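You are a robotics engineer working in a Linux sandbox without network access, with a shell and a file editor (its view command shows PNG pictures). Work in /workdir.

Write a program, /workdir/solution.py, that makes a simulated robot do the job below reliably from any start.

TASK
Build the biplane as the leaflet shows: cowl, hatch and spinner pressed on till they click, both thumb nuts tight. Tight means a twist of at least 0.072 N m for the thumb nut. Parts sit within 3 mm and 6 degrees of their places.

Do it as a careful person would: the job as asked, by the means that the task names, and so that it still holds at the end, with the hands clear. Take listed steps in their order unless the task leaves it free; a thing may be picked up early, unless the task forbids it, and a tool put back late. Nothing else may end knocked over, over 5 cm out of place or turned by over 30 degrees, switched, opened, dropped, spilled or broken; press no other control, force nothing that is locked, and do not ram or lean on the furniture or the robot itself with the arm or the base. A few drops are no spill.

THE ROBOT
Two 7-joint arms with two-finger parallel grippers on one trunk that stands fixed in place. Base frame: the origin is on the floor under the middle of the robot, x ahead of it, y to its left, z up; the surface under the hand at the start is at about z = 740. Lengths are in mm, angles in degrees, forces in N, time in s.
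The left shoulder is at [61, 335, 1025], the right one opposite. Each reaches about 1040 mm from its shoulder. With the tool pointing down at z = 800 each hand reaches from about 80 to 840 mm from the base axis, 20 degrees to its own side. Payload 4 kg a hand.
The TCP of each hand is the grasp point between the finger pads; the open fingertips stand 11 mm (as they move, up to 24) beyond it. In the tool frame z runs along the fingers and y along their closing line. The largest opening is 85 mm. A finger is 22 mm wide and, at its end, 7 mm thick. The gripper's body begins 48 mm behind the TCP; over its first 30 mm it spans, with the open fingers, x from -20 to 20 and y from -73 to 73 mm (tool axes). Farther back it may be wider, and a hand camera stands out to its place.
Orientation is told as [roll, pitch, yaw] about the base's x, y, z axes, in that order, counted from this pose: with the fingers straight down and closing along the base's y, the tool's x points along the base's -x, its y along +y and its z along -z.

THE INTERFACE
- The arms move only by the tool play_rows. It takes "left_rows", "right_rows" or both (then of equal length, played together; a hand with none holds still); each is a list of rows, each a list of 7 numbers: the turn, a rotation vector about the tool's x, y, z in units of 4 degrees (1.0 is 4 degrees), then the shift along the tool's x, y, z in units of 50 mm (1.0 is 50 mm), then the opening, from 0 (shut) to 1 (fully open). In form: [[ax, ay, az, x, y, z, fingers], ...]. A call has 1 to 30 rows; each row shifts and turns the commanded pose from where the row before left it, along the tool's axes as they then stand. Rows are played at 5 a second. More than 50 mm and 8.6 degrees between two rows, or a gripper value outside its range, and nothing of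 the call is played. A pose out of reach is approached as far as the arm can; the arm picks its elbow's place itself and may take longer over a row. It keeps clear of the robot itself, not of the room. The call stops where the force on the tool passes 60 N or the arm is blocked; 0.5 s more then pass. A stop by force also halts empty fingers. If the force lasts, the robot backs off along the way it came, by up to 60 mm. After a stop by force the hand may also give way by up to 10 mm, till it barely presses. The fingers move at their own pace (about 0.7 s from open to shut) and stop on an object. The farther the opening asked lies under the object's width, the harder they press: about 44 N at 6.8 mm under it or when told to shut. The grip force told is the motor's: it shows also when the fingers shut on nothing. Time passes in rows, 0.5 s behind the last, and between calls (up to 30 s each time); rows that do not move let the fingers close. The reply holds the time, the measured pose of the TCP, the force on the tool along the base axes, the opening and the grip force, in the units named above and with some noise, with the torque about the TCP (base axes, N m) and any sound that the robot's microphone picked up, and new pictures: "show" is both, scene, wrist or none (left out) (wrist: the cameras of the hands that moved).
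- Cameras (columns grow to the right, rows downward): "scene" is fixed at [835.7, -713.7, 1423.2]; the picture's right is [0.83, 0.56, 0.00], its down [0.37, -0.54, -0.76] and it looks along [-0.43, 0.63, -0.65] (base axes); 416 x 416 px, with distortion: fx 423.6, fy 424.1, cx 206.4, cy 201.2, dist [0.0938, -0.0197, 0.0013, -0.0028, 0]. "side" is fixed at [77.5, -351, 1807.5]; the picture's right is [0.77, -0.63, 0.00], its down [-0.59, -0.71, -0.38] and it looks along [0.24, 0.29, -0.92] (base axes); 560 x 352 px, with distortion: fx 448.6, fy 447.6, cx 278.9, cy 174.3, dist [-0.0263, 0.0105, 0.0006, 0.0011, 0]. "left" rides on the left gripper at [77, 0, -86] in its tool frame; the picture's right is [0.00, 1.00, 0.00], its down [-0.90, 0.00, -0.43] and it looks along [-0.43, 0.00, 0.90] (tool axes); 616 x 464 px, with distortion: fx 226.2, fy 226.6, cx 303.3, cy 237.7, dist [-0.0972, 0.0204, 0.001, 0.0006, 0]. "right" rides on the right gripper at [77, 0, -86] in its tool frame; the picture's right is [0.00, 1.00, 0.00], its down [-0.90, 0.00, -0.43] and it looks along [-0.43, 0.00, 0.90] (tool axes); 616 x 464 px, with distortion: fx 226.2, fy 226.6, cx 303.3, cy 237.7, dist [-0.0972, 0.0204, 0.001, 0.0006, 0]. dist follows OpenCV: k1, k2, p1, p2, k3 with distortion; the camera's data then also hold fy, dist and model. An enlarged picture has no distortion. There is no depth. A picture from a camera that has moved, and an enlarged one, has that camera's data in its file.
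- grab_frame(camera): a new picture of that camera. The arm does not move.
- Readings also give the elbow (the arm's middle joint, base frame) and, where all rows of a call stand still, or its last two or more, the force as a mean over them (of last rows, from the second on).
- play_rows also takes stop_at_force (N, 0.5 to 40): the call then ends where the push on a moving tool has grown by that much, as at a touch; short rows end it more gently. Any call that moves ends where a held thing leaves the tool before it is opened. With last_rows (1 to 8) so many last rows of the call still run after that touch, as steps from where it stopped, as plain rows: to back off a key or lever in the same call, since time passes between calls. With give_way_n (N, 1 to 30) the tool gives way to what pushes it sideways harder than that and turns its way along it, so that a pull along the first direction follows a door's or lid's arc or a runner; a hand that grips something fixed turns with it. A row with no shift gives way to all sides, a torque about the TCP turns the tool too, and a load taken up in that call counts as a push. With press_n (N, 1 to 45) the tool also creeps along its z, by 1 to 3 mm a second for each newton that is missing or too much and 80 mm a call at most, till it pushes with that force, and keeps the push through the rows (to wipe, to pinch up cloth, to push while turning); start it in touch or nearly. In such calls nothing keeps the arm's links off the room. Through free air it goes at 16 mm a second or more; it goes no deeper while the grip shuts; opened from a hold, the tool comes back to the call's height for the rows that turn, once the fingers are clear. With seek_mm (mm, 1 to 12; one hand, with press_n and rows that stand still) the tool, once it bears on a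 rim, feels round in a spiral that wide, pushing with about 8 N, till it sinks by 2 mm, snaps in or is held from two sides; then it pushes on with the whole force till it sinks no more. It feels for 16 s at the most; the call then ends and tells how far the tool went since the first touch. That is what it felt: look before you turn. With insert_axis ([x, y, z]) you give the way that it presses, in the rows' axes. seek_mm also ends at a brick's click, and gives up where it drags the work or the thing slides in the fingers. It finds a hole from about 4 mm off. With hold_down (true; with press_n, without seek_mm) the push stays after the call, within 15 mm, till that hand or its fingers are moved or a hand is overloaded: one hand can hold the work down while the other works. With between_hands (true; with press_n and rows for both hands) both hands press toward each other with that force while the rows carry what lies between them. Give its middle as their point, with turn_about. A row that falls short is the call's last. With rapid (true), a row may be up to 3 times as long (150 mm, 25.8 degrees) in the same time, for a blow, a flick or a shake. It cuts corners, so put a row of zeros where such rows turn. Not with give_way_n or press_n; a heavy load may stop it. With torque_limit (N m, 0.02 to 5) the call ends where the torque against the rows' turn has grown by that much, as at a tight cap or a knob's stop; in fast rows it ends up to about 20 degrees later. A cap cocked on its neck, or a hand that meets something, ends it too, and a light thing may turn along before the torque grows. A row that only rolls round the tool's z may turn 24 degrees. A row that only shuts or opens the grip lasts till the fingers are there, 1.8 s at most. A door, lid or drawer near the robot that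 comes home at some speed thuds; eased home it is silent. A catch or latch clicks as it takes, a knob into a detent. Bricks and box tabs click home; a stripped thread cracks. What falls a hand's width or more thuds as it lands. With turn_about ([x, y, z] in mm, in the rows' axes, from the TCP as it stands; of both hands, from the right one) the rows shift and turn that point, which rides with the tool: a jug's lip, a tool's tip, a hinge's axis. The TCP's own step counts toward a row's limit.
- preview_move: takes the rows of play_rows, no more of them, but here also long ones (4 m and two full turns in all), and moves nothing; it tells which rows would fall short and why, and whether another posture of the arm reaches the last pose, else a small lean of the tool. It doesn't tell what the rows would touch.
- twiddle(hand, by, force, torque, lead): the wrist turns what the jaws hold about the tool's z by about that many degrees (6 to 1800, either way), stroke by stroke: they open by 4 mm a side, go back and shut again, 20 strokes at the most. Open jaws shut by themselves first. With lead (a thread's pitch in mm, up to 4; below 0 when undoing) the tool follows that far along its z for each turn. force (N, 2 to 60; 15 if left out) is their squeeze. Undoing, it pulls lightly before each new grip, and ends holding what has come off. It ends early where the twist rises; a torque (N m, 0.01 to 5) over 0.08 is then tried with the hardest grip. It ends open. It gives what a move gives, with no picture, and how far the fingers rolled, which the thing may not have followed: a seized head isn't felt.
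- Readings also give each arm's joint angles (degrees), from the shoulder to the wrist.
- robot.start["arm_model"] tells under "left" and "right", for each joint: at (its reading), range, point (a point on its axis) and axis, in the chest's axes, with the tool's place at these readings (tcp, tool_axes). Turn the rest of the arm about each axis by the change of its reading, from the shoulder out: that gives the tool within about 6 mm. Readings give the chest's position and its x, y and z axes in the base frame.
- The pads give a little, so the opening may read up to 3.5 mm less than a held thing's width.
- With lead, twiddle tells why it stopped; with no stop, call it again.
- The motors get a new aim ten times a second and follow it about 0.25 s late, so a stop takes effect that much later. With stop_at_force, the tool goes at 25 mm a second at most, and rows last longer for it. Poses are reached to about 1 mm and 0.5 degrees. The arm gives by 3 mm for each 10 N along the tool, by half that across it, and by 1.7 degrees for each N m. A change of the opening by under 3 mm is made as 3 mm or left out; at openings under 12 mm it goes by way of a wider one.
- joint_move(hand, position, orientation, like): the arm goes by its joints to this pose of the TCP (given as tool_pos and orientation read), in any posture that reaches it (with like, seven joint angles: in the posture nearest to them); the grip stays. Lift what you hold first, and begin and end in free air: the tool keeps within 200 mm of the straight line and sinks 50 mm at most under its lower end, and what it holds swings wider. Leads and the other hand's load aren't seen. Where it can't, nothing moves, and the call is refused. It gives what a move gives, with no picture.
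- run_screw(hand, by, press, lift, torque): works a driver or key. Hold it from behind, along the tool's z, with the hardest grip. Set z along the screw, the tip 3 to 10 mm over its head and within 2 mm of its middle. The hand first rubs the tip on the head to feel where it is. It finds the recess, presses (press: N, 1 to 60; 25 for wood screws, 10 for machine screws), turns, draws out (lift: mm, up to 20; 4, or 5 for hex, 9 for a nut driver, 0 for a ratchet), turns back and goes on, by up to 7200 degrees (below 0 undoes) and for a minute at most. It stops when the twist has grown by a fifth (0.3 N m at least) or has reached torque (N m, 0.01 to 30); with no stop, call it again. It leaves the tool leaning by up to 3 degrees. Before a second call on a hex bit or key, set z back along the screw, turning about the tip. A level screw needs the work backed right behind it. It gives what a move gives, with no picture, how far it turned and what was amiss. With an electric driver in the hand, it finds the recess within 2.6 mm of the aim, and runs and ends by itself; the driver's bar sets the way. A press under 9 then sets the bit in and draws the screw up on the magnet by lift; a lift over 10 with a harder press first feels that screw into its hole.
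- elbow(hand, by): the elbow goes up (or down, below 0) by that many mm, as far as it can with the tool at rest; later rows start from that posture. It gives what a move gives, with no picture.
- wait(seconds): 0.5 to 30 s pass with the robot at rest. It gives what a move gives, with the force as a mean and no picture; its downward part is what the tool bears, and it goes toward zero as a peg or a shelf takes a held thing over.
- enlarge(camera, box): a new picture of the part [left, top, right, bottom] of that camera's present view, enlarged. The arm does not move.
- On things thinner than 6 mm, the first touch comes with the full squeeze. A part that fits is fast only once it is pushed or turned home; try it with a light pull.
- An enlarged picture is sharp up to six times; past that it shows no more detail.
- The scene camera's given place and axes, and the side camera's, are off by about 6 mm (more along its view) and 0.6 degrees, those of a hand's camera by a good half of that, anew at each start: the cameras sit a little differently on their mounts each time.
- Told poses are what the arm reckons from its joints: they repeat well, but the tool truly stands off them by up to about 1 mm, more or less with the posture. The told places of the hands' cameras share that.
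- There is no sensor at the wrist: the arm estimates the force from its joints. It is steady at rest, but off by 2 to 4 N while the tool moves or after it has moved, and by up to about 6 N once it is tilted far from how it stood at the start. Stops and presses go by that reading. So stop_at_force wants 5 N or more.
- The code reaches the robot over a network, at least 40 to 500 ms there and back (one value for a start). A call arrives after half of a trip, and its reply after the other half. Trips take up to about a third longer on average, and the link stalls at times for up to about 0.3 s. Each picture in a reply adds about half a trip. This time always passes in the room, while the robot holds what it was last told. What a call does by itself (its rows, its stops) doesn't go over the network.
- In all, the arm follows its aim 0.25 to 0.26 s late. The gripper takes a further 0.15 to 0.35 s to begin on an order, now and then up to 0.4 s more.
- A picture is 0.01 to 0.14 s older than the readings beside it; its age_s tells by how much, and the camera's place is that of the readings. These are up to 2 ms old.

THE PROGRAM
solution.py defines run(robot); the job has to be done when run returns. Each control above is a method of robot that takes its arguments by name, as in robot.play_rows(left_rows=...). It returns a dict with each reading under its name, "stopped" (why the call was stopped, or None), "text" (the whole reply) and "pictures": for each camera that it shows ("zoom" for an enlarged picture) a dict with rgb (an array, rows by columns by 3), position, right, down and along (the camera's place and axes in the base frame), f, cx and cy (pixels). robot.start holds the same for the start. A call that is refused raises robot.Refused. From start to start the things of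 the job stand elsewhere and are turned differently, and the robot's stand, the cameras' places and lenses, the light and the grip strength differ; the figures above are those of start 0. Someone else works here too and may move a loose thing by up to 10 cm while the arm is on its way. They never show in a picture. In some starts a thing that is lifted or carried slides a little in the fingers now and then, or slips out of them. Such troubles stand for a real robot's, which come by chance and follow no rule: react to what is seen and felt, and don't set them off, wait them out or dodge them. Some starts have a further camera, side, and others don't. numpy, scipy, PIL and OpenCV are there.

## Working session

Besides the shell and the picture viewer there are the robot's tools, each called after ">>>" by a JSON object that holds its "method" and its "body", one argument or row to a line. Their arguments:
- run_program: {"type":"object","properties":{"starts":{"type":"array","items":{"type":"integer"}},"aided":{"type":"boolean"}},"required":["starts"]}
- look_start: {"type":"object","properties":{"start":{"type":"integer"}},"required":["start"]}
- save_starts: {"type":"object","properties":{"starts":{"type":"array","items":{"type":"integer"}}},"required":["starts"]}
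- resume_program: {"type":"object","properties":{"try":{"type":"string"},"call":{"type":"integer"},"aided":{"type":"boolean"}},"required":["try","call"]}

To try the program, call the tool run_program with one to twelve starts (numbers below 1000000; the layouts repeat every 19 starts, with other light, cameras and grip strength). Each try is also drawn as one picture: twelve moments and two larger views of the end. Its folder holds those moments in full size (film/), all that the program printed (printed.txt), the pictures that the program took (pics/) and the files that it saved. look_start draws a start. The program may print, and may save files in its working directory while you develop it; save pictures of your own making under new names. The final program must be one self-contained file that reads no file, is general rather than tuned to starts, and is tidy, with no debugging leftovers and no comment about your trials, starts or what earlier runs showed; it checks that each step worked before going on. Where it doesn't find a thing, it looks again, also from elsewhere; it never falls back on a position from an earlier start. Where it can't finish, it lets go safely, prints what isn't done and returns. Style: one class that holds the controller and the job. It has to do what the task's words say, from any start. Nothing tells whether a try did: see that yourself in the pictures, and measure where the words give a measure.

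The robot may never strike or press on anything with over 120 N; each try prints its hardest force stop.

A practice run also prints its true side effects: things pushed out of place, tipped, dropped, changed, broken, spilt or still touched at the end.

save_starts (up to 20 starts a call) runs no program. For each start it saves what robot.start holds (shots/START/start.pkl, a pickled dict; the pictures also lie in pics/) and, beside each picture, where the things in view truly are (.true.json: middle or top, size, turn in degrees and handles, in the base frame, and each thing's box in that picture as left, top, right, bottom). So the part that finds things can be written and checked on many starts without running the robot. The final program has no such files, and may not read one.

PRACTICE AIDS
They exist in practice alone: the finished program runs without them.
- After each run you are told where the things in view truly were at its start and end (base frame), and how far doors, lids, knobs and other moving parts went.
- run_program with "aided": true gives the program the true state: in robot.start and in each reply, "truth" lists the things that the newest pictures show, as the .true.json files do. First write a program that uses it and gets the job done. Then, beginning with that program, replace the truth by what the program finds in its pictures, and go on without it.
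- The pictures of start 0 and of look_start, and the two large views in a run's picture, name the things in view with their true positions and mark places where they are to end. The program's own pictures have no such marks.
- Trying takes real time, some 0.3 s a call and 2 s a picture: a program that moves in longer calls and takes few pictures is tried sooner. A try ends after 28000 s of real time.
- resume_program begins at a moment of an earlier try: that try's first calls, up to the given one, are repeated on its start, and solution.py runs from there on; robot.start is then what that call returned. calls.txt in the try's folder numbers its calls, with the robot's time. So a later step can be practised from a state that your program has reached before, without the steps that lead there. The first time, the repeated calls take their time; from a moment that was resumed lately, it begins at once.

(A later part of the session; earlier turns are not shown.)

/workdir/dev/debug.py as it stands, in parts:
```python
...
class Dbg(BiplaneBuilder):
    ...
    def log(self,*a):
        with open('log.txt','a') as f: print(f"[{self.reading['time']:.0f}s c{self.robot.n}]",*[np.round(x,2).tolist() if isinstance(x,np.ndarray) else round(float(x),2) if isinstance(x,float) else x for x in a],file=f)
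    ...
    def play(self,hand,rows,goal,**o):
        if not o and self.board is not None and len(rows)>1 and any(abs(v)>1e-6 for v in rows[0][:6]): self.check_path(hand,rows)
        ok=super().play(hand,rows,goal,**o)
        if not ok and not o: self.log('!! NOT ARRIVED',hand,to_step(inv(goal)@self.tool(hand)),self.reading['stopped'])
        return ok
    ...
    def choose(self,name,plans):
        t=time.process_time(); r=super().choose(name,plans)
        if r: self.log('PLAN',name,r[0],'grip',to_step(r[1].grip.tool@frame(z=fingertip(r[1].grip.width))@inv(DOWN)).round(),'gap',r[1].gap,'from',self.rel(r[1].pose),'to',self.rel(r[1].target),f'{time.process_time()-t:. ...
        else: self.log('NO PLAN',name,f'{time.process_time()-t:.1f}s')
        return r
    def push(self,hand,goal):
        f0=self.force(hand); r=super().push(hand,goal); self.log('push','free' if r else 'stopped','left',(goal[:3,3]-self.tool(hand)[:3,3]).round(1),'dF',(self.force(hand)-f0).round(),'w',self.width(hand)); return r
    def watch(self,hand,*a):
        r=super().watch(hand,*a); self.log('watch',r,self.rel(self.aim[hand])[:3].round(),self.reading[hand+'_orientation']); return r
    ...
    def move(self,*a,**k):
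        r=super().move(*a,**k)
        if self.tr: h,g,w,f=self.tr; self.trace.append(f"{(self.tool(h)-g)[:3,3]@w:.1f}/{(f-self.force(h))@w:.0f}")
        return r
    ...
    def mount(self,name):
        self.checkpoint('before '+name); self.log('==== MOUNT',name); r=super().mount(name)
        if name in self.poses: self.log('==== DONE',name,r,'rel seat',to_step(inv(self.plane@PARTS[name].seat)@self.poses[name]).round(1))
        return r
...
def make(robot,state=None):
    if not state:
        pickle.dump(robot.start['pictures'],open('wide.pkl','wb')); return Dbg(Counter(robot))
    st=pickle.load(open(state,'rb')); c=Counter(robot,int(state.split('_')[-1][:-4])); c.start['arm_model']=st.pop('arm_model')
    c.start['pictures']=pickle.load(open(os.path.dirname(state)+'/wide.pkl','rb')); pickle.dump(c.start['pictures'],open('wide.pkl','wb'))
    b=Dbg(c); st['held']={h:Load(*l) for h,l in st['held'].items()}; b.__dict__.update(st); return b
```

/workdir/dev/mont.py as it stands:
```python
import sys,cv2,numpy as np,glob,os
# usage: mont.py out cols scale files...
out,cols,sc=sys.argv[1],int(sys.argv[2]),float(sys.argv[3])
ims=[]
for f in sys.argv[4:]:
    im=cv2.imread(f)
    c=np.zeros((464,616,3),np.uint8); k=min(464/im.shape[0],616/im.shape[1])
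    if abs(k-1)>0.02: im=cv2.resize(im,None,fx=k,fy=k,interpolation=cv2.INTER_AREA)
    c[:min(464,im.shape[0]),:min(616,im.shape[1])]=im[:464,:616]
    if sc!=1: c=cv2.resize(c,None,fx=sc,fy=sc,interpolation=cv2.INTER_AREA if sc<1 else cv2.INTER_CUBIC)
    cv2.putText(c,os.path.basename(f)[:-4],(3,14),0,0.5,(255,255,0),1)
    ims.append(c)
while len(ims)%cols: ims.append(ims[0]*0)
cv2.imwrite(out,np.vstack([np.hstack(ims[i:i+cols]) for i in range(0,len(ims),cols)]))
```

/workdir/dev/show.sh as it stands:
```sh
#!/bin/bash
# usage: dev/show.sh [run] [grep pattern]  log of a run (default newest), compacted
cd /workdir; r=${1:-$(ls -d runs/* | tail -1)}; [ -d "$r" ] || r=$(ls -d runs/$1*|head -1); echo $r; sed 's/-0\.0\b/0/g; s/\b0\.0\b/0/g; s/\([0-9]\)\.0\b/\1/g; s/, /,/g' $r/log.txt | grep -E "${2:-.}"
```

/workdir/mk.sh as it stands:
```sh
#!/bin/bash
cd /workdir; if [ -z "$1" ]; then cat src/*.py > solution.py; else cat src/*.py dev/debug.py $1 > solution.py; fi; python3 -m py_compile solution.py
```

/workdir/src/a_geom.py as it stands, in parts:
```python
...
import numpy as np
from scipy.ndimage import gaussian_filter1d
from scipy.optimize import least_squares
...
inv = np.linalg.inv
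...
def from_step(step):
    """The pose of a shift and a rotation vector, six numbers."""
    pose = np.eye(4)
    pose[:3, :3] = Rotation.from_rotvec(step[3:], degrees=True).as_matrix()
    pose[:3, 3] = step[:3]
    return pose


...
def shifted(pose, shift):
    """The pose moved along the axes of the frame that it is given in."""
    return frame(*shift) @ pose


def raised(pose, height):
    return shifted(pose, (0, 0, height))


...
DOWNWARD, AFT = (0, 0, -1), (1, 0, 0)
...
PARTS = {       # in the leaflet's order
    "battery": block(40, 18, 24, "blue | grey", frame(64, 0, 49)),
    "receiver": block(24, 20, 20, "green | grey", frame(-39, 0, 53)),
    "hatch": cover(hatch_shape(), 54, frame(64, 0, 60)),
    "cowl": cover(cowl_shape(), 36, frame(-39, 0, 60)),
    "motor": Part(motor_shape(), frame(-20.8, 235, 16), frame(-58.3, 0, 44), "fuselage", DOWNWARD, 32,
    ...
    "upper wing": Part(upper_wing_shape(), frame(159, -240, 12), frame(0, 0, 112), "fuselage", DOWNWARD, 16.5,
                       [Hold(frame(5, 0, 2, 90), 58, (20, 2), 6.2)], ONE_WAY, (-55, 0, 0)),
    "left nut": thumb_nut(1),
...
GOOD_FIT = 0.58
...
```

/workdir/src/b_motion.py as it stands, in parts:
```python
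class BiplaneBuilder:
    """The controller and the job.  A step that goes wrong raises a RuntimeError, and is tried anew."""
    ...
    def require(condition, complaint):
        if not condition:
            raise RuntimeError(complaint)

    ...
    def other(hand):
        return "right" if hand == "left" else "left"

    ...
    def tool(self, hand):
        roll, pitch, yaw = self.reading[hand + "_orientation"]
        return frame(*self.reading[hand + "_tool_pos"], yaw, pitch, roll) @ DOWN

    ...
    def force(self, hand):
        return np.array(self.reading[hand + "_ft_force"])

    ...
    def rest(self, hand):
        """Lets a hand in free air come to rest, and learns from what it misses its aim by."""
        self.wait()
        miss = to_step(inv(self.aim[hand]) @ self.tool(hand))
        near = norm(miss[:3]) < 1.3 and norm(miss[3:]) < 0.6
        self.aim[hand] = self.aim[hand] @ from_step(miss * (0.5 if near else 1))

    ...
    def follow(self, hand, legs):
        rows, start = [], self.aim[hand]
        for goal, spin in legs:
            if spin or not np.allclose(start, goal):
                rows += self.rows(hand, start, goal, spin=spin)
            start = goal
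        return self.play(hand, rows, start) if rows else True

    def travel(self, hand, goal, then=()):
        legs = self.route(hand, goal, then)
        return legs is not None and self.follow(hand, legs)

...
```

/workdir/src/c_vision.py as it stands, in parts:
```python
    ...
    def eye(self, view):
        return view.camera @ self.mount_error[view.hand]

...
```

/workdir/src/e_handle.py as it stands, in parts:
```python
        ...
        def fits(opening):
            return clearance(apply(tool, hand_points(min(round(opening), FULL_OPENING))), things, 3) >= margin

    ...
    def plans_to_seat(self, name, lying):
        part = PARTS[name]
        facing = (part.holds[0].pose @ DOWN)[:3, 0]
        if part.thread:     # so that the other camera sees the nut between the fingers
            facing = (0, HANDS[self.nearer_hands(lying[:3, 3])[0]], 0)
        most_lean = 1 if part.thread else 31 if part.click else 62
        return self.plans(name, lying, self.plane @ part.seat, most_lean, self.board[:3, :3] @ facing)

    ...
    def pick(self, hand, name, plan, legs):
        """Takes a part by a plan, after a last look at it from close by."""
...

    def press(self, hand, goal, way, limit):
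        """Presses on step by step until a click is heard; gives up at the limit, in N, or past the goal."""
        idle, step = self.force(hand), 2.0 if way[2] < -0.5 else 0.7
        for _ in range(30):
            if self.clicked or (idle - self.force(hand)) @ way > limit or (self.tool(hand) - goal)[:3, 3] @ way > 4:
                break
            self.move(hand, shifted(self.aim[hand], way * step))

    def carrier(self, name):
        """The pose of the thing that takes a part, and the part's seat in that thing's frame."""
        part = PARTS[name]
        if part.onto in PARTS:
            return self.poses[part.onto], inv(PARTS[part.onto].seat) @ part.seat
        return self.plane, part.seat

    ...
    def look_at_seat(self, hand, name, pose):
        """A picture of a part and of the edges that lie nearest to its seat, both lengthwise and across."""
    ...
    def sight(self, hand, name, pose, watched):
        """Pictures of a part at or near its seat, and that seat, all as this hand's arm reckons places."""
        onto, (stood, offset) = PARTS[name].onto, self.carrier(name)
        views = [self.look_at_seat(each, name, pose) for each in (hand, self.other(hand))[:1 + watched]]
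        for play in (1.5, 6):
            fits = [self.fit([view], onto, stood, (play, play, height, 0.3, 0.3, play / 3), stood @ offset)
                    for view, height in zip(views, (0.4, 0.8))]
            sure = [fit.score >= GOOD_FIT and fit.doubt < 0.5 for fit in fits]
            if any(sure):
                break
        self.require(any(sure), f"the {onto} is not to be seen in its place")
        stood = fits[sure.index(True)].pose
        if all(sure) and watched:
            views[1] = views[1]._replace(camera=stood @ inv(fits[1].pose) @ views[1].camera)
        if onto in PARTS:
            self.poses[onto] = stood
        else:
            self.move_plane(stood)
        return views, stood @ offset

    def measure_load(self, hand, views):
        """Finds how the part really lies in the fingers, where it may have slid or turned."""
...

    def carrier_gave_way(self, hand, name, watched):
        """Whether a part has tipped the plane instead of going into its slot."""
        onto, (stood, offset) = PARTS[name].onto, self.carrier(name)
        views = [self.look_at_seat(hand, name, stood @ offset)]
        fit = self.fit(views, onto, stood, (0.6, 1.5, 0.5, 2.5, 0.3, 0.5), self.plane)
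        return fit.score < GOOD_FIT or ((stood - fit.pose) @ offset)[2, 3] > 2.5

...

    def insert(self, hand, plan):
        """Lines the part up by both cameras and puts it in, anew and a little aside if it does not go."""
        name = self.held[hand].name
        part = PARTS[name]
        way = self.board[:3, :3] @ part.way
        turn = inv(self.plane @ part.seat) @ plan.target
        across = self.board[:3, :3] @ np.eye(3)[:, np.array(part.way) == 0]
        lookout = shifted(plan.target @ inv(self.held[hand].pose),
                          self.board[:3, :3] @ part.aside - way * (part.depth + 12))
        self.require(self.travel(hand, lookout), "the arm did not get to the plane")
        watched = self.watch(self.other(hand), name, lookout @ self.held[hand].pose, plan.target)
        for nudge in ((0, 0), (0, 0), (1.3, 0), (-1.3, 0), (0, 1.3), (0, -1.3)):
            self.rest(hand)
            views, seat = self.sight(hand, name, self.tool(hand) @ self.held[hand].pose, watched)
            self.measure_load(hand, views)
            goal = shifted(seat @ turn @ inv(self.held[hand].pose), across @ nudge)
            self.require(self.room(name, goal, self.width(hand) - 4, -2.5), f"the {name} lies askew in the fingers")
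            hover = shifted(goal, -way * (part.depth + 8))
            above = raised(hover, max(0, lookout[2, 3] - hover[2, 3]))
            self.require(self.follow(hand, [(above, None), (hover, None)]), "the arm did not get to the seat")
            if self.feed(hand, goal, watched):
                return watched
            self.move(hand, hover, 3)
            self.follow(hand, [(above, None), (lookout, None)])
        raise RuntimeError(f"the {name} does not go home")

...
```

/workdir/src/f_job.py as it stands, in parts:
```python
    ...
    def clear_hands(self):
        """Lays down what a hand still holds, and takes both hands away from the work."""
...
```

View /workdir/tmp/m.png

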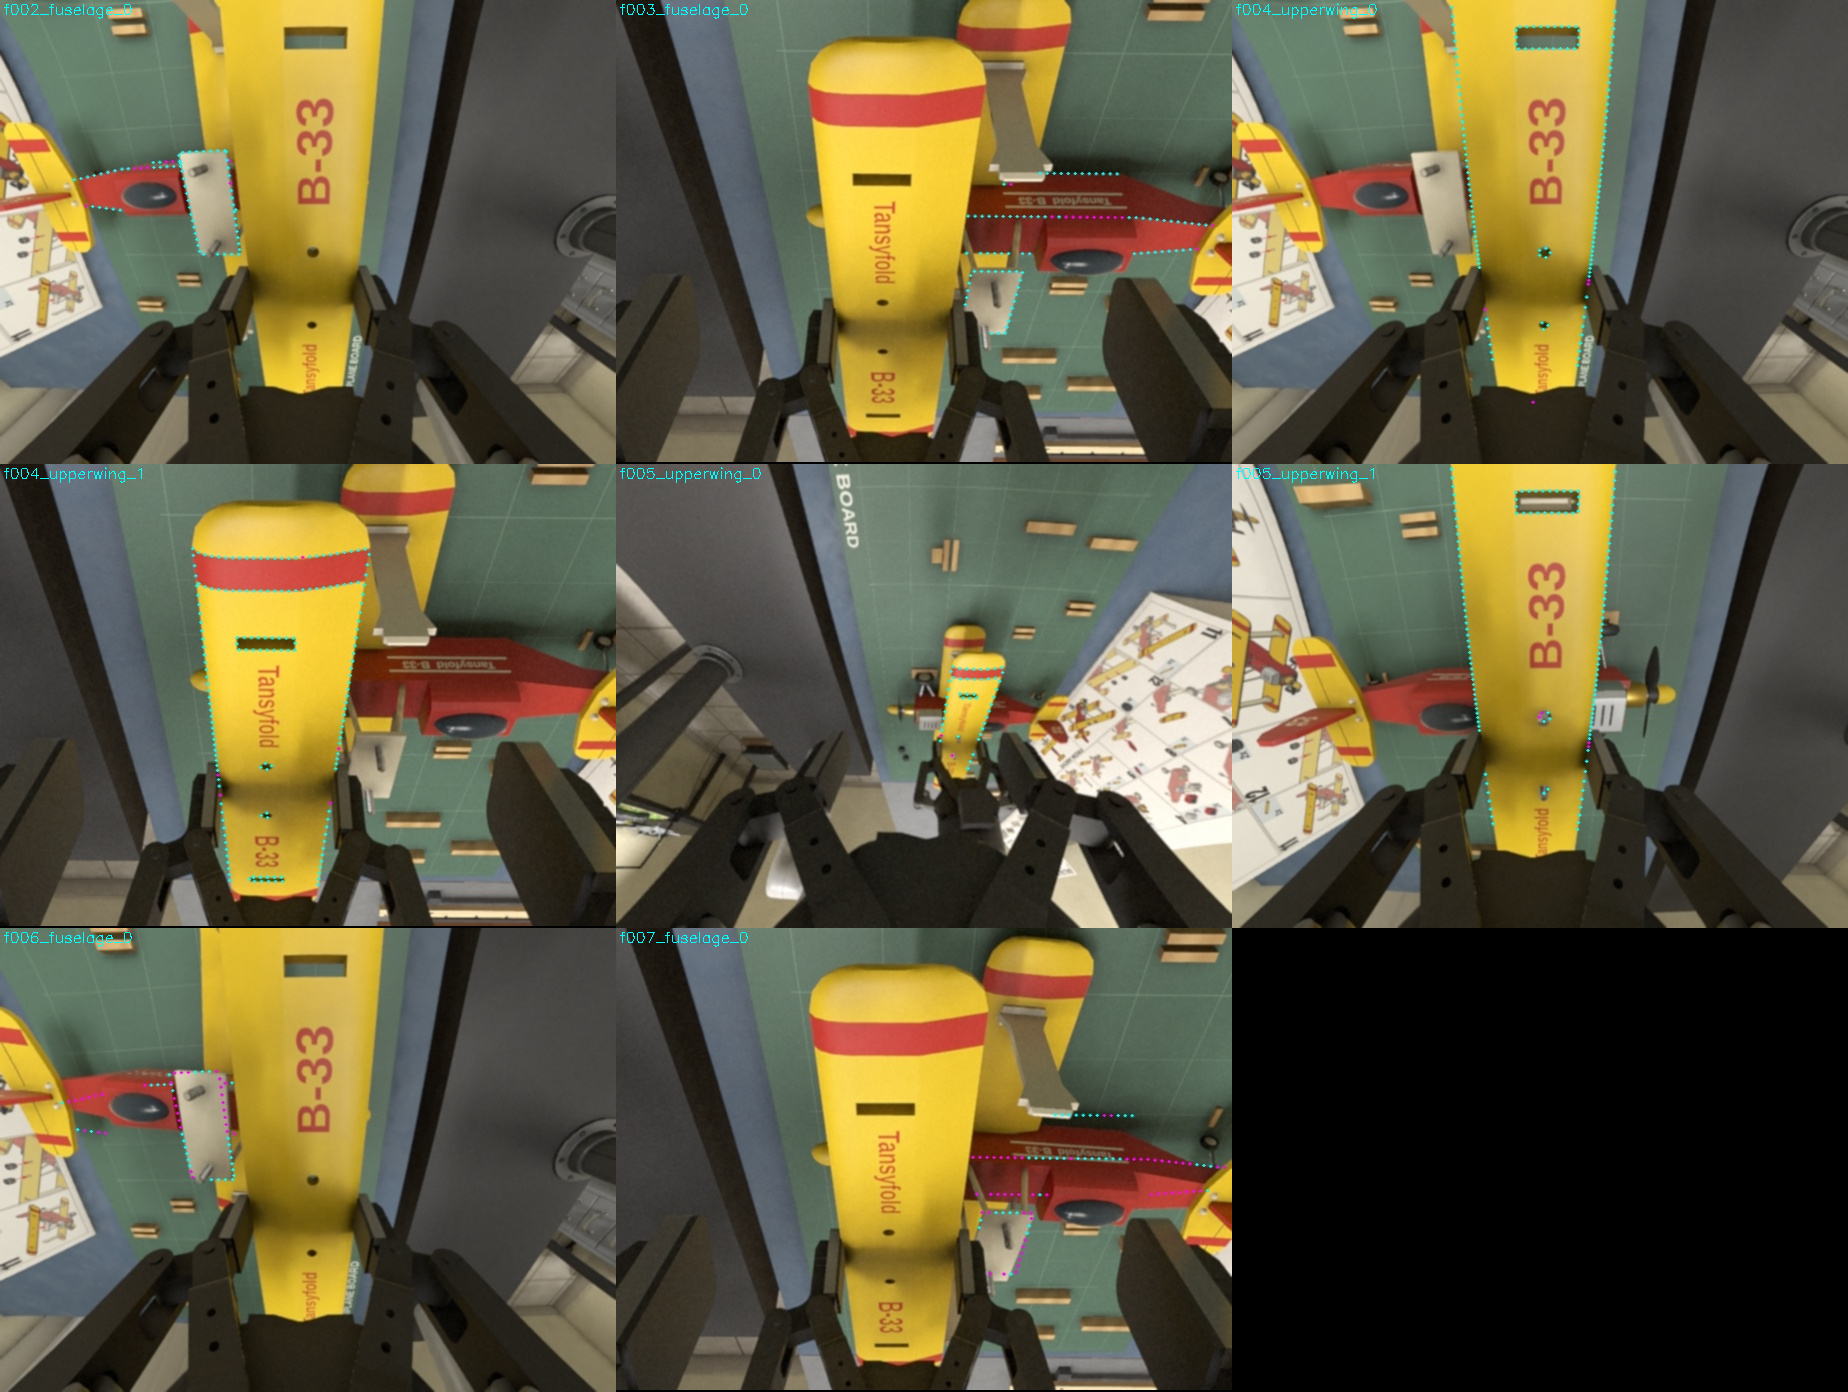

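```bash
cd /workdir && cat > dev/r3.py <<'E'
def wiggle(self,hand,way,across):
    start=self.aim[hand]; legs=[]
    for k in range(1,25):
        r=1.6*np.sin(np.pi*k/24)**.7 if k<24 else 0
        legs.append(shifted(start,way*2.5*min(1,k/3)+across@(r*np.cos(k*np.pi/4),r*np.sin(k*np.pi/4))))
    rows=[];p=start
    for l in legs: rows+=self.rows(hand,p,l); p=l
    self.play(hand,rows,p)
def run(robot):
    b=make(robot,'/workdir/runs/024_start0/state_701.pkl'); name='upper wing'
    hand,plan,legs=b.choose(name,b.plans_to_seat(name,b.poses[name])); b.pick(hand,name,plan,legs)
    part=PARTS[name]; way=np.array([0,0,-1.]); turn=inv(b.plane@part.seat)@plan.target
    lookout=shifted(plan.target@inv(b.held[hand].pose),np.array([-62,35,0])-way*(part.depth+12))
    b.travel(hand,lookout); watched=b.watch(b.other(hand),name,lookout@b.held[hand].pose,plan.target)
    for nudge in ((0,0),(.6,0),(-.6,0),(0,.6),(0,-.6),(1.3,0),(-1.3,0),(0,1.3),(0,-1.3),(0,0)):
        b.log('NUDGE',nudge)
        b.rest(hand); views,seat=b.sight(hand,name,b.tool(hand)@b.held[hand].pose,watched); b.measure_load(hand,views)
        goal=shifted(seat@turn@inv(b.held[hand].pose),(*nudge,0)); hover=raised(goal,part.depth+8); above=raised(hover,lookout[2,3]-hover[2,3])
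        b.follow(hand,[(above,None),(hover,None)])
        for d in (5,2): b.rest(hand); b.move(hand,raised(goal,part.depth+d),2)
        b.rest(hand); b.push(hand,raised(goal,-4))
        if (b.tool(hand)-goal)[2,3]>8:
            wiggle(b,hand,way,np.eye(3)[:,:2]); b.log('wiggled',(b.tool(hand)-goal)[:3,3],b.force(hand)); b.push(hand,raised(goal,-4))
        b.move(hand,hover,3); b.follow(hand,[(above,None),(lookout,None)])
E
./mk.sh dev/r3.py
```

```text
(no output)
```

>>> {"method": "resume_program", "body": {
  "try": "024_start0",
  "call": 701
}}

```text
start 0: the program ran to its end; ended at 1316 s after 154 calls; force stops 0; side effects: biplane wing upper is still touched; picture: runs/026_start0/film.png
truly, at the start (base frame, mm): lower wing middle [543.0, 232.0, 768.0], turned -90.0 degrees; lower wing middle [463.0, -361.0, 768.0], turned -90.0 degrees; wing strut middle [476.0, 70.0, 799.0], turned -90.0 degrees; wing strut middle [476.0, -200.0, 799.0], turned -90.0 degrees; upper wing middle [543.0, -305.0, 768.0], turned -90.0 degrees; tailplane middle [464.0, 240.0, 766.0], turned -90.0 degrees; tail fin middle [545.0, 114.0, 781.0], turned -90.0 degrees; micro receiver middle [249.0, 130.0, 762.0], turned 160.0 degrees; two-cell battery middle [358.0, -392.0, 764.0], turned -167.0 degrees; nose motor middle [337.0, 170.0, 768.0], turned -90.0 degrees; small propeller middle [359.0, 270.0, 782.0], turned -90.0 degrees; thumb nut middle [276.0, -262.0, 758.0], turned 121.0 degrees; thumb nut middle [285.0, -307.0, 758.0], turned 47.0 degrees; top cowl middle [555.0, 23.0, 761.0], turned -97.0 degrees; canopy hatch middle [378.0, -231.0, 766.0], turned -68.0 degrees; spinner cone middle [319.0, -405.0, 781.0], turned -90.0 degrees
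truly, at the end (base frame, mm): lower wing middle [385.0, 11.0, 779.0], turned -90.0 degrees; lower wing middle [385.0, -142.0, 779.0], turned -90.0 degrees; wing strut middle [380.0, 43.0, 822.0], turned -90.0 degrees; wing strut middle [380.0, -175.0, 822.0], turned -89.0 degrees; upper wing middle [325.0, -29.0, 896.0], turned -90.0 degrees; tailplane middle [543.0, -65.0, 814.0], turned -90.0 degrees; tail fin middle [548.0, -65.0, 834.0], turned -90.0 degrees; nose motor middle [300.0, -66.0, 796.0], turned -90.0 degrees; small propeller middle [288.0, -67.0, 795.0], turned -90.0 degrees; thumb nut middle [276.0, -262.0, 758.0], turned 121.0 degrees; thumb nut middle [285.0, -307.0, 758.0], turned 47.0 degrees; top cowl middle [341.0, -66.0, 821.0], turned 91.0 degrees; canopy hatch middle [444.0, -66.0, 826.0], turned -90.0 degrees; spinner cone middle [275.0, -67.0, 795.0], turned -90.0 degrees; biplane fuselage middle [437.0, -66.0, 816.0], turned -90.0 degrees; biplane board middle [408.0, -65.0, 764.0], turned -90.0 degrees
```

```bash
cd /workdir; dev/show.sh "" "NUDGE|push|wigg|fit.*fusel.*doubt 0.[12]" | cut -c1-200
```

```text
runs/026_start0
[1116s c716] NUDGE (0,0)
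[1117s c719] fit2 fuselage 0.89 doubt 0.17 d [-0.7,0,0,-0.1,-0.3,-0.1]
[1130s c727] push stopped left [0.1,0.1,-4.7] dF [0,0,1] w 58.1
[1134s c729] NUDGE (0.6,0)
[1135s c732] fit5 fuselage 0.92 doubt 0.17 d [-0.4,-0.1,-0.1,0.1,-0.3,0]
[1148s c740] push stopped left [0.3,0.2,-5.7] dF [-3,2,1] w 58.1
[1152s c742] NUDGE (-0.6,0)
[1153s c745] fit8 fuselage 0.93 doubt 0.17 d [-0.6,-0.5,0.1,-0.3,-0.3,0]
[1166s c753] push stopped left [0.1,-0.4,-6.2] dF [2,0,2] w 58.1
[1169s c755] NUDGE (0,0.6)
[1170s c758] fit11 fuselage 0.96 doubt 0.16 d [-0.9,0.1,0,-0.1,-0.3,0]
[1183s c766] push stopped left [0,0,-4.9] dF [0,-1,2] w 58.1
[1187s c768] NUDGE (0,-0.6)
[1188s c771] fit14 fuselage 0.91 doubt 0.17 d [-0.7,0.1,-0.1,-0.1,-0.3,0]
[1201s c779] push stopped left [-0.6,-0.7,-6.1] dF [0,1,3] w 58.1
[1204s c781] NUDGE (1.3,0)
[1206s c784] fit17 fuselage 0.93 doubt 0.17 d [-0.4,-0.1,-0.1,0,-0.3,0]
[1216s c792] push stopped left [0.9,-0.4,-20.2] dF [-1,0,0] w 57.5
[1221s c793] wiggled [-0.55,-0.43,13.88] [-0.2,-0.5,-3.1]
[1226s c795] push stopped left [0.8,-0.2,-5.3] dF [-1,0,1] w 57.5
[1230s c797] NUDGE (-1.3,0)
[1231s c800] fit20 fuselage 0.90 doubt 0.17 d [0.7,-0.1,0.1,-0.3,-0.3,0.2]
[1244s c808] push stopped left [-0.2,-0.5,-5.8] dF [-1,0,1] w 57.5
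[1247s c810] NUDGE (0,1.3)
[1248s c813] fit23 fuselage 0.94 doubt 0.16 d [-1.6,-0.2,0.1,-0.2,-0.3,0]
[1259s c821] push stopped left [0,0.2,-19.7] dF [0,1,0] w 57.5
[1264s c822] wiggled [-0.07,-0.11,13.08] [-1.1,-1.6,-1.7]
[1270s c824] push stopped left [0,-0.1,-5.2] dF [2,1,-1] w 57.5
[1273s c826] NUDGE (0,-1.3)
[1274s c829] fit26 fuselage 0.98 doubt 0.16 d [-0.4,1,0,-0.2,-0.3,0.1]
[1284s c837] push stopped left [-0.4,-0.2,-20.8] dF [0,1,0] w 57.5
[1290s c838] wiggled [-0.14,-0.16,14.41] [0.4,-0.3,-2.9]
[1295s c840] push stopped left [0,-0.2,-6.3] dF [-2,1,3] w 57.5
[1298s c842] NUDGE (0,0)
[1299s c845] fit29 fuselage 0.94 doubt 0.16 d [-1,-0.6,-0.1,0,-0.3,0]
[1312s c853] push stopped left [0.5,0,-5.1] dF [0,2,1] w 57.5
```

```bash
cd /workdir && python3 - <<'E'
def sub(f,a,b):
    s=open(f).read(); assert s.count(a)==1,(f,a,s.count(a)); open(f,'w').write(s.replace(a,b))
A,C,D,E_='src/a_geom.py','src/c_vision.py','src/d_search.py','src/e_handle.py'
sub(A,"ONE_WAY, (-55, 0, 0))","ONE_WAY, (-62, 35, 0))")
sub(E_,"    def press(self, hand, goal, way, limit):",'''    def wiggle(self, hand, way, radius, depth):
        """Feels for the way in: with the aim that much deeper, it circles and turns to and fro."""
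        start, across = self.aim[hand], null_space([way])
        legs = []
        for step in range(1, 25):
            angle, size = step * np.pi / 4, max(np.sin(step * np.pi / 24), 0) ** 0.7
            shift = way * depth * min(1, step / 3) + across @ (np.cos(angle), np.sin(angle)) * radius * size
            rocking = from_step(np.r_[0, 0, 0, way @ start[:3, :3] * np.sin(angle * 2 / 3) * size * 1.5])
            legs.append((shifted(start, shift) @ rocking, None))
        self.follow(hand, legs)

    def press(self, hand, goal, way, limit):''')
sub(A,"from scipy.ndimage import","from scipy.linalg import null_space\nfrom scipy.ndimage import")
s=open(E_).read(); a=s.index("    def carrier_gave_way"); b=s.index("    def insert")
s=s[:a]+'''    def carrier_gave_way(self, hand, name):
        """Whether a part has tipped the plane instead of going into its slot."""
        onto, (stood, offset) = PARTS[name].onto, self.carrier(name)
        views = [self.look_at_seat(hand, name, stood @ offset)]
        fit = self.fit(views, onto, stood, (0.6, 1.5, 0.5, 2.5, 0.3, 0.5), self.plane)
        return fit.score < GOOD_FIT or ((stood - fit.pose) @ offset)[2, 3] > 2.5

    def feed(self, hand, goal):
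        """Puts the part in from just before its seat; False if it did not go home."""
        name = self.held[hand].name
        part = PARTS[name]
        way = self.board[:3, :3] @ part.way

        def push_on():
            self.push(hand, shifted(goal, way * (-1 if part.yields else 4 - part.thread)))
            return (goal - self.tool(hand))[:3, 3] @ way

        for distance in (5, 2):
            self.rest(hand)
            self.move(hand, shifted(goal, -way * (part.depth + distance)), 2)
        self.rest(hand)
        self.clicked = False
        left = push_on()
        if left > 4 + part.thread / 2:
            self.wiggle(hand, way, 1.6, 2.5)
            left = push_on()
        if left < 6 and part.click:
            self.press(hand, goal, way, part.click)
        elif left < 6 and (name == "upper wing" or left > 2 + part.thread):
            self.wiggle(hand, way, 0.3, 5)
        left = (goal - self.tool(hand))[:3, 3] @ way
        self.move(hand, shifted(goal, -way * left), 5)
        if part.click:
            return self.clicked
        if part.yields and self.carrier_gave_way(hand, name):
            return False
        return left - part.thread < (2.2 if part.way == DOWNWARD else 4) and (left > 1.5 or not part.thread)

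'''+s[b:]
s=s.replace("self.feed(hand, goal, watched)","self.feed(hand, goal)")
s=s.replace("((0, 0), (0, 0), (1.3, 0), (-1.3, 0), (0, 1.3), (0, -1.3))","self.NUDGES")
s=s.replace("""            sure = [fit.score >= GOOD_FIT and fit.doubt < 0.5 for fit in fits]
            if any(sure):
                break
        self.require(any(sure), f"the {onto} is not to be seen in its place")
        stood = fits[sure.index(True)].pose
        if all(sure) and watched:
""","""            seen = [fit for fit in fits if fit.score >= GOOD_FIT + 0.05 and fit.doubt < 1]
            if seen:
                break
        self.require(seen, f"the {onto} is not to be seen in its place")
        stood = min(seen, key=lambda fit: max(fit.doubt, 0.6)).pose
        if len(seen) == 2 and max(fit.doubt for fit in seen) < 0.6:
""")
s=s.replace("    def insert(self","    NUDGES = ((0, 0), (0, 0), (1.3, 0), (-1.3, 0), (0, 1.3), (0, -1.3))\n\n    def insert(self")
open(E_,'w').write(s)
sub('dev/debug.py',"    def watch(","    def wiggle(self,hand,way,r,d):\n        t=self.tool(hand); f=self.force(hand); self.nopath=True; super().wiggle(hand,way,r,d); self.nopath=False; self.log('wiggle',r,(self.tool(hand)-t)[:3,3].round(1),(self.force(hand)-f).round())\n    nopath=False\n    def watch(")
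sub('dev/debug.py',"if not o and self.board is not None and len(rows)>1","if not o and not self.nopath and self.board is not None and len(rows)>2")
E
cat > dev/r3.py <<'E'
def run(robot):
    b=make(robot,'/workdir/runs/024_start0/state_701.pkl'); name='upper wing'
    for n in ((-.6,0),(0,-.6),(.6,0),(0,-1.3),(-1.3,0),(0,0)):
        b.NUDGES=(n,(0,0),(0,0))
        if name in b.mounted: b.mounted.remove(name)
        b.mount(name)
    b.NUDGES=BiplaneBuilder.NUDGES
    b.mount('left nut'); b.mount('right nut'); b.clear_hands()
E
./mk.sh dev/r3.py
```

```text
(no output)
```

>>> {"method": "resume_program", "body": {
  "try": "024_start0",
  "call": 701
}}

```text
start 0: the program ran to its end; ended at 3906 s after 1523 calls; force stops 0; side effects: none; picture: runs/027_start0/film.png
truly, at the start (base frame, mm): lower wing middle [543.0, 232.0, 768.0], turned -90.0 degrees; lower wing middle [463.0, -361.0, 768.0], turned -90.0 degrees; wing strut middle [476.0, 70.0, 799.0], turned -90.0 degrees; wing strut middle [476.0, -200.0, 799.0], turned -90.0 degrees; upper wing middle [543.0, -305.0, 768.0], turned -90.0 degrees; tailplane middle [464.0, 240.0, 766.0], turned -90.0 degrees; tail fin middle [545.0, 114.0, 781.0], turned -90.0 degrees; micro receiver middle [249.0, 130.0, 762.0], turned 160.0 degrees; two-cell battery middle [358.0, -392.0, 764.0], turned -167.0 degrees; nose motor middle [337.0, 170.0, 768.0], turned -90.0 degrees; small propeller middle [359.0, 270.0, 782.0], turned -90.0 degrees; thumb nut middle [276.0, -262.0, 758.0], turned 121.0 degrees; thumb nut middle [285.0, -307.0, 758.0], turned 47.0 degrees; top cowl middle [555.0, 23.0, 761.0], turned -97.0 degrees; canopy hatch middle [378.0, -231.0, 766.0], turned -68.0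 degrees; spinner cone middle [319.0, -405.0, 781.0], turned -90.0 degrees
truly, at the end (base frame, mm): lower wing middle [420.0, 17.0, 779.0], turned -118.0 degrees; lower wing middle [348.0, -119.0, 779.0], turned -117.0 degrees; wing strut middle [430.0, 48.0, 822.0], turned -118.0 degrees; wing strut middle [329.0, -144.0, 822.0], turned -118.0 degrees; upper wing middle [384.0, -50.0, 868.0], turned -118.0 degrees; tailplane middle [523.0, -125.0, 814.0], turned -119.0 degrees; tail fin middle [527.0, -128.0, 834.0], turned -118.0 degrees; nose motor middle [309.0, -10.0, 796.0], turned -118.0 degrees; small propeller middle [299.0, -5.0, 795.0], turned -118.0 degrees; thumb nut middle [391.0, -27.0, 878.0], turned 107.0 degrees; thumb nut middle [368.0, -69.0, 878.0], turned 115.0 degrees; top cowl middle [345.0, -29.0, 821.0], turned 62.0 degrees; canopy hatch middle [436.0, -78.0, 826.0], turned -118.0 degrees; spinner cone middle [287.0, 2.0, 795.0], turned -118.0 degrees; trailing edge strip middle [630.0, -578.0, 755.0], turned 6.0 degrees; top spar middle [633.0, -630.0, 756.0], turned 0.0 degrees
right nut: the right nut does not get tight
right nut: the right nut is not where it was
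right nut: the right nut is not to be found
right nut: the right nut is not to be found
right nut: the right nut is not to be found
right nut: the right nut is not to be found
right nut: the right nut is not to be found
right nut: the right nut is not to be found
right nut: the right nut is not to be found
```

```bash
cd /workdir; dev/show.sh "" "!!|push|wigg|DONE|nut|twid" | cut -c1-200
```

```text
runs/027_start0
[1128s c727] push stopped left [-0.2,-0.2,-5.6] dF [0,0,1] w 58.1
[1134s c728] wiggle 0.3 [0.7,0.2,-0.9] [-1,0,9]
[1139s c734] ==== DONE upper wing True rel seat [-0.3,0.5,1.8,1.6,-0.3,-0.3]
[1174s c761] push stopped left [-0.4,-0.3,-5.8] dF [0,0,2] w 58.1
[1179s c762] wiggle 0.3 [0,0.2,-1] [0,2,10]
[1185s c768] ==== DONE upper wing True rel seat [-0.4,0.4,1.9,1.7,-0.7,0]
[1218s c795] push stopped left [0.3,0.3,-5.9] dF [-4,2,2] w 58.1
[1223s c796] wiggle 0.3 [0.3,0.7,-1.5] [2,-1,8]
[1229s c802] ==== DONE upper wing True rel seat [-0.1,0.7,1.9,1.6,-0.5,0.3]
[1264s c829] push stopped left [-0.4,-0.4,-6] dF [1,1,2] w 58.1
[1269s c830] wiggle 0.3 [0.2,0.3,-0.6] [-3,-2,9]
[1275s c836] ==== DONE upper wing True rel seat [0.3,0.3,1.9,1.6,-0.3,0]
[1310s c863] push stopped left [-0.5,-0.5,-4.8] dF [0,0,2] w 58.1
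[1315s c864] wiggle 0.3 [1.4,0.4,-0.3] [1,0,8]
[1320s c870] ==== DONE upper wing True rel seat [-1.8,0.2,1,0,-0.7,-0.1]
[1355s c897] push stopped left [-0.1,0,-4.8] dF [0,0,-1] w 58.1
[1360s c898] wiggle 0.3 [0.4,0.7,0.1] [-2,2,10]
[1366s c904] ==== DONE upper wing True rel seat [-0.3,0.4,1,-0.1,-0.2,0.4]
[1366s c904] CHECKPOINT before left nut call 904 real 144 cpu 8
[1366s c904] ==== MOUNT left nut
[1369s c909] PLAN left nut right grip [0,0,4,0,0,180] gap 16 from [-103.4,-196.7,0.4,0,0,-132.5] to [0.3,23.7,120,0,0,-89.5] 0.2s
[1384s c913] fit43 left nut 0.74 doubt 0.17 d [0.1,0.5,0,0,0,0]
[1398s c924] fit46 left nut 0.68 doubt 0.18 d [-0.2,-0.1,0,0,1.5,0]
[1398s c924] fit47 left nut 0.67 doubt 0.18 d [-0.4,0,0,0,2.8,0]
[1398s c924] fit48 left nut 0.67 doubt 0.19 d [-0.1,0.1,-0.5,-0.1,10.2,0]
[1398s c924] fit49 left nut 0.71 doubt 0.14 d [-0.5,-0.1,0.3,0,-7.3,0]
[1398s c924] fit50 left nut 0.54 doubt 0.15 d [3.2,-0.1,-2.3,-0.1,1.2,0]
[1398s c924] fit51 left nut 0.53 doubt 0.18 d [-2.3,0,0.4,0,-4.3,0]
[1408s c931] push free left [0.4,-1,-3.3] dF [-2,-1,5] w 17.6
   c933 twiddle {'fingers rolled': '720','strokes': '5'}
   c935 twiddle {'fingers rolled': '720','strokes': '5'}
   c937 twiddle {'fingers rolled': '720','strokes': '5'}
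   c939 twiddle {'stopped': 'the twist at the wrist rose to the torque asked for','fingers rolled': '12','strokes': '2'}
   c941 twiddle {'stopped': 'the twist at the wrist rose to the torque asked for','fingers rolled': '2','strokes': '2'}
[1599s c945] fit54 left nut 0.82 doubt 0.13 d [-0.3,-0.7,-0.8,1.1,0.1,0]
[1599s c945] ==== DONE left nut True rel seat [-0.7,0.8,-0.6,0.8,0.9,-89.5]
[1599s c945] CHECKPOINT before right nut call 945 real 275 cpu 10
[1599s c945] ==== MOUNT right nut
[1602s c950] PLAN right nut right grip [0,0,4,0,0,0] gap 16 from [-94.5,-241.9,0.3,0,0,24] to [0.8,-24.3,120,0,0,90.5] 0.2s
[1616s c954] fit55 right nut 0.79 doubt 0.19 d [0.2,0.5,0,0,0,0]
[1630s c965] fit58 right nut 0.62 doubt 0.16 d [-0.3,-0.1,-0.1,0,0.9,0]
[1630s c965] fit59 right nut 0.68 doubt 0.13 d [-0.5,0.6,0.1,0,3.6,0]
[1630s c965] fit60 right nut 0.54 doubt 0.17 d [2.7,0.6,-2.1,0.1,-11.8,0]
[1630s c965] fit61 right nut 0.70 doubt 0.13 d [-0.6,0.4,0.3,0,-8.3,0]
[1630s c965] fit62 right nut 0.48 doubt 0.19 d [2.8,-0.2,-2.1,0,3,0]
[1630s c965] fit63 right nut 0.44 doubt 0.17 d [-2.4,-0.1,0.5,-0.1,-3.7,0]
[1642s c973] push stopped left [0.7,0.1,-4.1] dF [1,-1,0] w 17.6
   c975 twiddle {'fingers rolled': '720','strokes': '5'}
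   c977 twiddle {'fingers rolled': '720','strokes': '5'}
   c979 twiddle {'fingers rolled': '720','strokes': '6'}
   c981 twiddle {'stopped': 'the grip shut on nothing','fingers rolled': '370','strokes': '4'}
[1854s c981] !! TROUBLE right nut RuntimeError('the right nut does not get tight')
[1863s c989] PLAN right nut right grip [0,0,4,0,0,0] gap 16 from [0.6,-22.7,125,0,-0.1,-59.1] to [0.8,-24.3,120,0,0,90.5] 0.2s
[1870s c992] fit64 right nut 0.15 doubt 0.49 d [-3.3,2.3,0,0,0,0]
[1870s c992] !! TROUBLE right nut RuntimeError('the right nut is not where it was')
[1881s c998] cand65 right nut [[-134,246],[-89,79],[-184,206],[245,35],[-185,165],[-185,178]]
[1899s c1009] rec66 right nut 0.36 [-143.1,251.2,-1,3.7,73.2,39.8] 2.0s
[1914s c1021] cand67 right nut [[-83,49],[-184,245],[-184,-12],[-183,11],[-184,294],[245,-36],[-23,343],[-184,266],[-183,39],[-184,387],[-183,325],[87,473]]
[1942s c1040] cand68 right nut [[-76,106],[-134,290],[-134,368],[-134,323],[-179,-379],[-29,369]]
[1964s c1055] rec69 right nut 0.31 [-142.6,297.4,-9.9,-84.5,64.9,-94.3] 1.9s
[1975s c1063] rec70 right nut 0.36 [-129.7,383.5,-14.9,-77.7,-85.2,56.7] 2.2s
[1982s c1067] cand71 right nut [[48,-77],[71,-79]]
[2001s c1082] cand72 right nut [[-50,71],[-93,62]]
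[2022s c1093] rec73 right nut 0.45 [-29.4,70.2,-16.8,-101.4,-52,23] 1.9s
[2043s c1103] cand74 right nut [[-50,71],[-74,31],[-95,51],[218,-99],[41,506]]
[2053s c1111] rec75 right nut 0.40 [-46.7,66.9,8.2,-6.8,-119.3,-46.7] 2.2s
[2082s c1123] cand76 right nut []
[2087s c1129] cand77 right nut [[239,-60],[289,116]]
[2114s c1143] rec78 right nut 0.00 [325.1,126.7,1,-179,19,0] 0.3s
[2114s c1143] !! TROUBLE right nut RuntimeError('the right nut is not to be found')
[2127s c1150] cand79 right nut [[-90,81],[-135,242],[-184,131],[-184,69],[244,31],[-184,-14],[-184,110],[-184,148]]
[2153s c1166] rec80 right nut 0.34 [-143.1,251.8,-1.3,2.8,71.4,40.8] 2.2s
[2166s c1180] rec81 right nut 0.33 [-204.8,162.3,-14.3,32.4,105.6,23.6] 2.2s
[2172s c1184] cand82 right nut [[-82,52],[-183,-10],[245,-34],[-183,-45],[57,521]]
[2202s c1203] cand83 right nut [[-75,104],[-134,367],[-134,325],[-101,73],[-180,-380],[-29,368],[-182,405]]
[2222s c1219] rec84 right nut 0.36 [-137.3,352.1,-4,-68.4,-93.9,-75.2] 2.5s
[2236s c1227] rec85 right nut 0.35 [-128.6,320.3,2,85.8,-74.6,-61.5] 2.3s
[2243s c1231] cand86 right nut [[51,-79],[71,-79],[203,530]]
[2291s c1255] cand87 right nut [[-49,71],[211,-95],[-72,32]]
[2312s c1266] rec88 right nut 0.36 [-44.8,70,8.2,-124.5,23.5,72.3] 2.2s
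[2350s c1284] cand89 right nut [[-52,71],[-75,35],[-94,50]]
[2360s c1292] rec90 right nut 0.36 [-47.3,71.6,16.4,-101.8,-52.9,24.8] 2.1s
[2381s c1307] cand91 right nut []
[2386s c1313] cand92 right nut [[238,-65]]
[2398s c1320] !! TROUBLE right nut RuntimeError('the right nut is not to be found')
[2412s c1327] cand93 right nut [[-134,246],[-89,80],[-184,-20],[-184,209],[244,32],[-184,72],[-184,5],[-184,131],[-184,25],[-185,-214],[-185,-196]]
[2430s c1338] rec94 right nut 0.36 [-133.1,256.5,2.5,82.8,-71,-19.1] 2.1s
[2475s c1358] cand95 right nut [[-183,47],[-183,17],[-183,294],[-184,338],[-23,343],[-184,256],[246,-31],[-183,72]]
[2526s c1383] cand96 right nut [[-75,104],[-133,368],[-179,-382],[-102,75],[-29,369]]
[2547s c1399] rec97 right nut 0.32 [-137,377.7,-17.7,72.4,-49,54.2] 2.1s
[2571s c1411] cand98 right nut [[51,-79],[72,-79],[152,513]]
[2617s c1435] cand99 right nut [[-72,37],[-51,70],[-91,62]]
[2677s c1476] rec100 right nut 0.44 [-59.8,61.6,5.8,15,-105.1,-52.8] 2.2s
[2714s c1499] cand101 right nut []
[2718s c1505] cand102 right nut [[239,-61],[289,116]]
[2748s c1525] !! TROUBLE right nut RuntimeError('the right nut is not to be found')
[2762s c1532] cand103 right nut [[-134,246],[-90,80],[-185,151],[-184,92],[-185,53],[-185,-206],[244,36],[-185,126],[-184,-23],[-184,-238],[-184,33],[-184,171]]
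[2781s c1543] rec104 right nut 0.34 [-143.2,251.4,-0.7,-57,48.6,-50.5] 2.0s
[2799s c1556] cand105 right nut [[-83,49],[-183,3],[-183,339],[-184,267],[-183,38],[-183,63],[245,-35]]
[2826s c1578] rec106 right nut 0.14 [-198.3,329.4,20.9,-84.7,63.3,56.7] 2.2s
[2836s c1584] cand107 right nut [[-131,289],[-76,105],[-131,368],[-103,72],[-30,368],[-180,-379]]
[2854s c1595] rec108 right nut 0.31 [-144.1,291.1,9.4,133.9,90.5,29.9] 2.1s
[2868s c1607] rec109 right nut 0.38 [-130.3,382.9,-13.4,-65.5,-91.3,46.4] 2.3s
[2876s c1611] cand110 right nut [[54,-79],[72,-78]]
[2896s c1626] cand111 right nut [[-51,70],[-70,33],[212,-95]]
[2918s c1637] rec112 right nut 0.38 [-58.5,81.5,5.9,59.9,35.5,68.7] 2.4s
[2960s c1656] cand113 right nut [[-52,70],[-185,381],[-186,354]]
[2969s c1664] rec114 right nut 0.36 [-44.6,69.2,7.7,60.7,-118.7,-83.6] 2.3s
[2980s c1674] rec115 right nut 0.35 [-204.4,389.3,-12,121.9,46.5,84.4] 2.1s
[2992s c1684] rec116 right nut 0.32 [-202.5,348.9,-3.2,84.5,60.1,87.9] 2.4s
[3000s c1690] cand117 right nut []
[3006s c1696] cand118 right nut [[239,-60],[288,118],[305,453]]
[3037s c1711] rec119 right nut 0.00 [325.6,125.8,1,-9.2,179.8,0] 0.3s
[3048s c1719] rec120 right nut 0.34 [300.8,469.6,-11.5,100.9,-54,37] 2.2s
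[3048s c1719] !! TROUBLE right nut RuntimeError('the right nut is not to be found')
[3064s c1726] cand121 right nut [[-134,246],[-89,80],[-184,127],[-184,37],[243,33],[-184,202],[-184,63],[-185,109]]
[3088s c1738] rec122 right nut 0.34 [-128.9,252.7,0.5,-140.3,-21.2,95.2] 2.1s
[3102s c1750] cand123 right nut [[-83,50],[-183,67],[245,-36],[-183,-11],[-183,243],[-183,260],[-183,15],[-183,44],[-184,372]]
[3135s c1770] cand124 right nut [[-75,105],[-133,369],[-102,74],[-30,370],[-183,-380]]
[3159s c1785] rec125 right nut 0.38 [-129.8,383.4,-14,-66.3,-91,47.1] 2.3s
[3175s c1793] cand126 right nut [[53,-79],[71,-78]]
[3194s c1808] cand127 right nut [[-48,69],[-60,74]]
[3215s c1819] rec128 right nut 0.34 [-45.7,73.4,14.6,-59,-95.5,-15.8] 1.8s
[3226s c1827] rec129 right nut 0.38 [-57.1,80,5.6,-66.9,47.2,-127.3] 1.7s
[3232s c1831] cand130 right nut [[-74,31],[-52,73],[-95,50],[217,-100],[42,506]]
[3281s c1853] cand131 right nut []
[3287s c1859] cand132 right nut [[-133,338],[239,-61],[289,118]]
[3301s c1868] rec133 right nut 0.44 [-138.7,343.5,3.7,85.9,-85.8,56.1] 2.2s
[3332s c1882] rec134 right nut 0.00 [325.1,126.2,1,-28,177.8,0] 0.4s
[3332s c1882] !! TROUBLE right nut RuntimeError('the right nut is not to be found')
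[3346s c1889] cand135 right nut [[-134,246],[-90,79],[-184,-20],[-184,188],[245,34],[-184,208],[-184,-204],[-185,-163]]
[3370s c1901] rec136 right nut 0.37 [-143.2,249.7,-2.1,-74.8,22.5,-70.7] 2.1s
[3411s c1920] cand137 right nut [[-83,49],[-183,248],[-184,42],[-183,360],[-184,338],[-183,298],[245,-33],[-183,-157],[-183,74]]
[3447s c1941] cand138 right nut [[-75,105],[-132,367],[-103,74],[-178,-382],[-28,370]]
[3469s c1956] rec139 right nut 0.38 [-130,380.8,-14.5,-66.2,-92,47] 2.3s
[3485s c1964] cand140 right nut [[50,-79],[72,-79]]
[3504s c1979] cand141 right nut [[-72,37],[-51,70]]
[3528s c1994] rec142 right nut 0.39 [-42.7,74,11.8,-9.3,-118.5,-50.1] 2.1s
[3534s c1998] cand143 right nut [[-53,70],[-95,49],[-76,34],[-135,330],[-184,402],[218,-100]]
[3544s c2006] rec144 right nut 0.38 [-44,69.9,7.9,-120.4,69.1,89.6] 2.2s
[3565s c2021] cand145 right nut []
[3571s c2027] cand146 right nut [[-133,338],[242,-52],[287,123],[302,453],[323,453]]
[3585s c2036] rec147 right nut 0.40 [-139.3,343.1,1.1,101.6,-30.4,24.9] 2.3s
[3621s c2051] !! TROUBLE right nut RuntimeError('the right nut is not to be found')
[3639s c2059] cand148 right nut [[-134,246],[-89,79],[243,31],[-184,-205],[-185,-165]]
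[3662s c2071] rec149 right nut 0.35 [-132.8,256.4,2.2,6.1,-111.6,41.4] 2.1s
[3707s c2091] cand150 right nut [[-82,50],[-183,-71],[-183,-8],[-24,343],[-184,408],[-183,-94],[244,-32],[-183,346],[-183,48],[69,528]]
[3741s c2111] cand151 right nut [[-134,288],[-75,104],[-134,253],[-134,367],[-178,-382],[-29,368]]
[3758s c2122] rec152 right nut 0.31 [-141.9,285,-3.4,-62.4,27.3,3.1] 2.3s
[3774s c2134] rec153 right nut 0.38 [-132.7,256.6,1.7,6.5,-110.2,42.3] 2.1s
[3781s c2138] cand154 right nut [[52,-79],[71,-78]]
[3800s c2153] cand155 right nut [[-49,69],[-93,62],[-70,33]]
[3821s c2164] rec156 right nut 0.39 [-44.1,72.5,9.8,9.2,-120.5,-60.3] 2.0s
[3834s c2176] cand157 right nut [[-50,71],[-184,401],[-89,64],[216,-100]]
[3843s c2184] rec158 right nut 0.35 [-45,71.6,11.5,8,-121.4,-60.3] 1.9s
[3857s c2196] cand159 right nut []
[3862s c2202] cand160 right nut [[242,-57],[289,120],[309,453]]
[3893s c2217] rec161 right nut 0.00 [324.5,124.7,1,-73,164.5,0] 0.2s
[3897s c2221] !! TROUBLE right nut RuntimeError('the right nut is not to be found')
```

```bash
cd /workdir && r=runs/027_start0; ls $r/film | head -20; grep -n twiddle $r/calls.txt; python3 dev/mont.py tmp/m.png 3 1 $r/f061*_?.jpg $r/f064*.jpg $r/f065*.jpg $r/f054*_?.jpg; grep -A12 "MOUNT right nut" $r/log.txt | grep -v "right nut 0" | cut -c1-150
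```

```text
00_1092s.png
01_1212s.png
02_1347s.png
03_1570s.png
04_1807s.png
05_2008s.png
06_2349s.png
07_2610s.png
08_2895s.png
09_3210s.png
10_3563s.png
11_3906s.png
933:933 1458.2 s twiddle
935:935 1510.8 s twiddle
937:937 1570.3 s twiddle
939:939 1583.2 s twiddle
941:941 1595.6 s twiddle
975:975 1691.7 s twiddle
977:977 1745.0 s twiddle
979:979 1806.8 s twiddle
981:981 1853.8 s twiddle
[1599s c945] ==== MOUNT right nut
[1602s c950] PLAN right nut right grip [0.0, 0.0, 4.0, 0.0, 0.0, 0.0] gap 16 from [-94.5, -241.9, 0.3, 0.0, 0.0, 24.0] to [0.8, -24.3, 120.0, 0.0, 0.0
[1621s c957] fingers right 0.0 -> 17.6 43.8
[1630s c962] watch True [30.0, 141.0, 251.0] [-0.5, -21.7, -89.6]
[1630s c965] fit56 upper wing 1.00 doubt 0.08 d [-0.1, 0.2, -0.0, 0.0, 0.0, -0.0]
[1630s c965] fit57 upper wing 0.96 doubt 0.26 d [0.6, 0.4, 0.7, 0.1, 0.1, -0.0]
```

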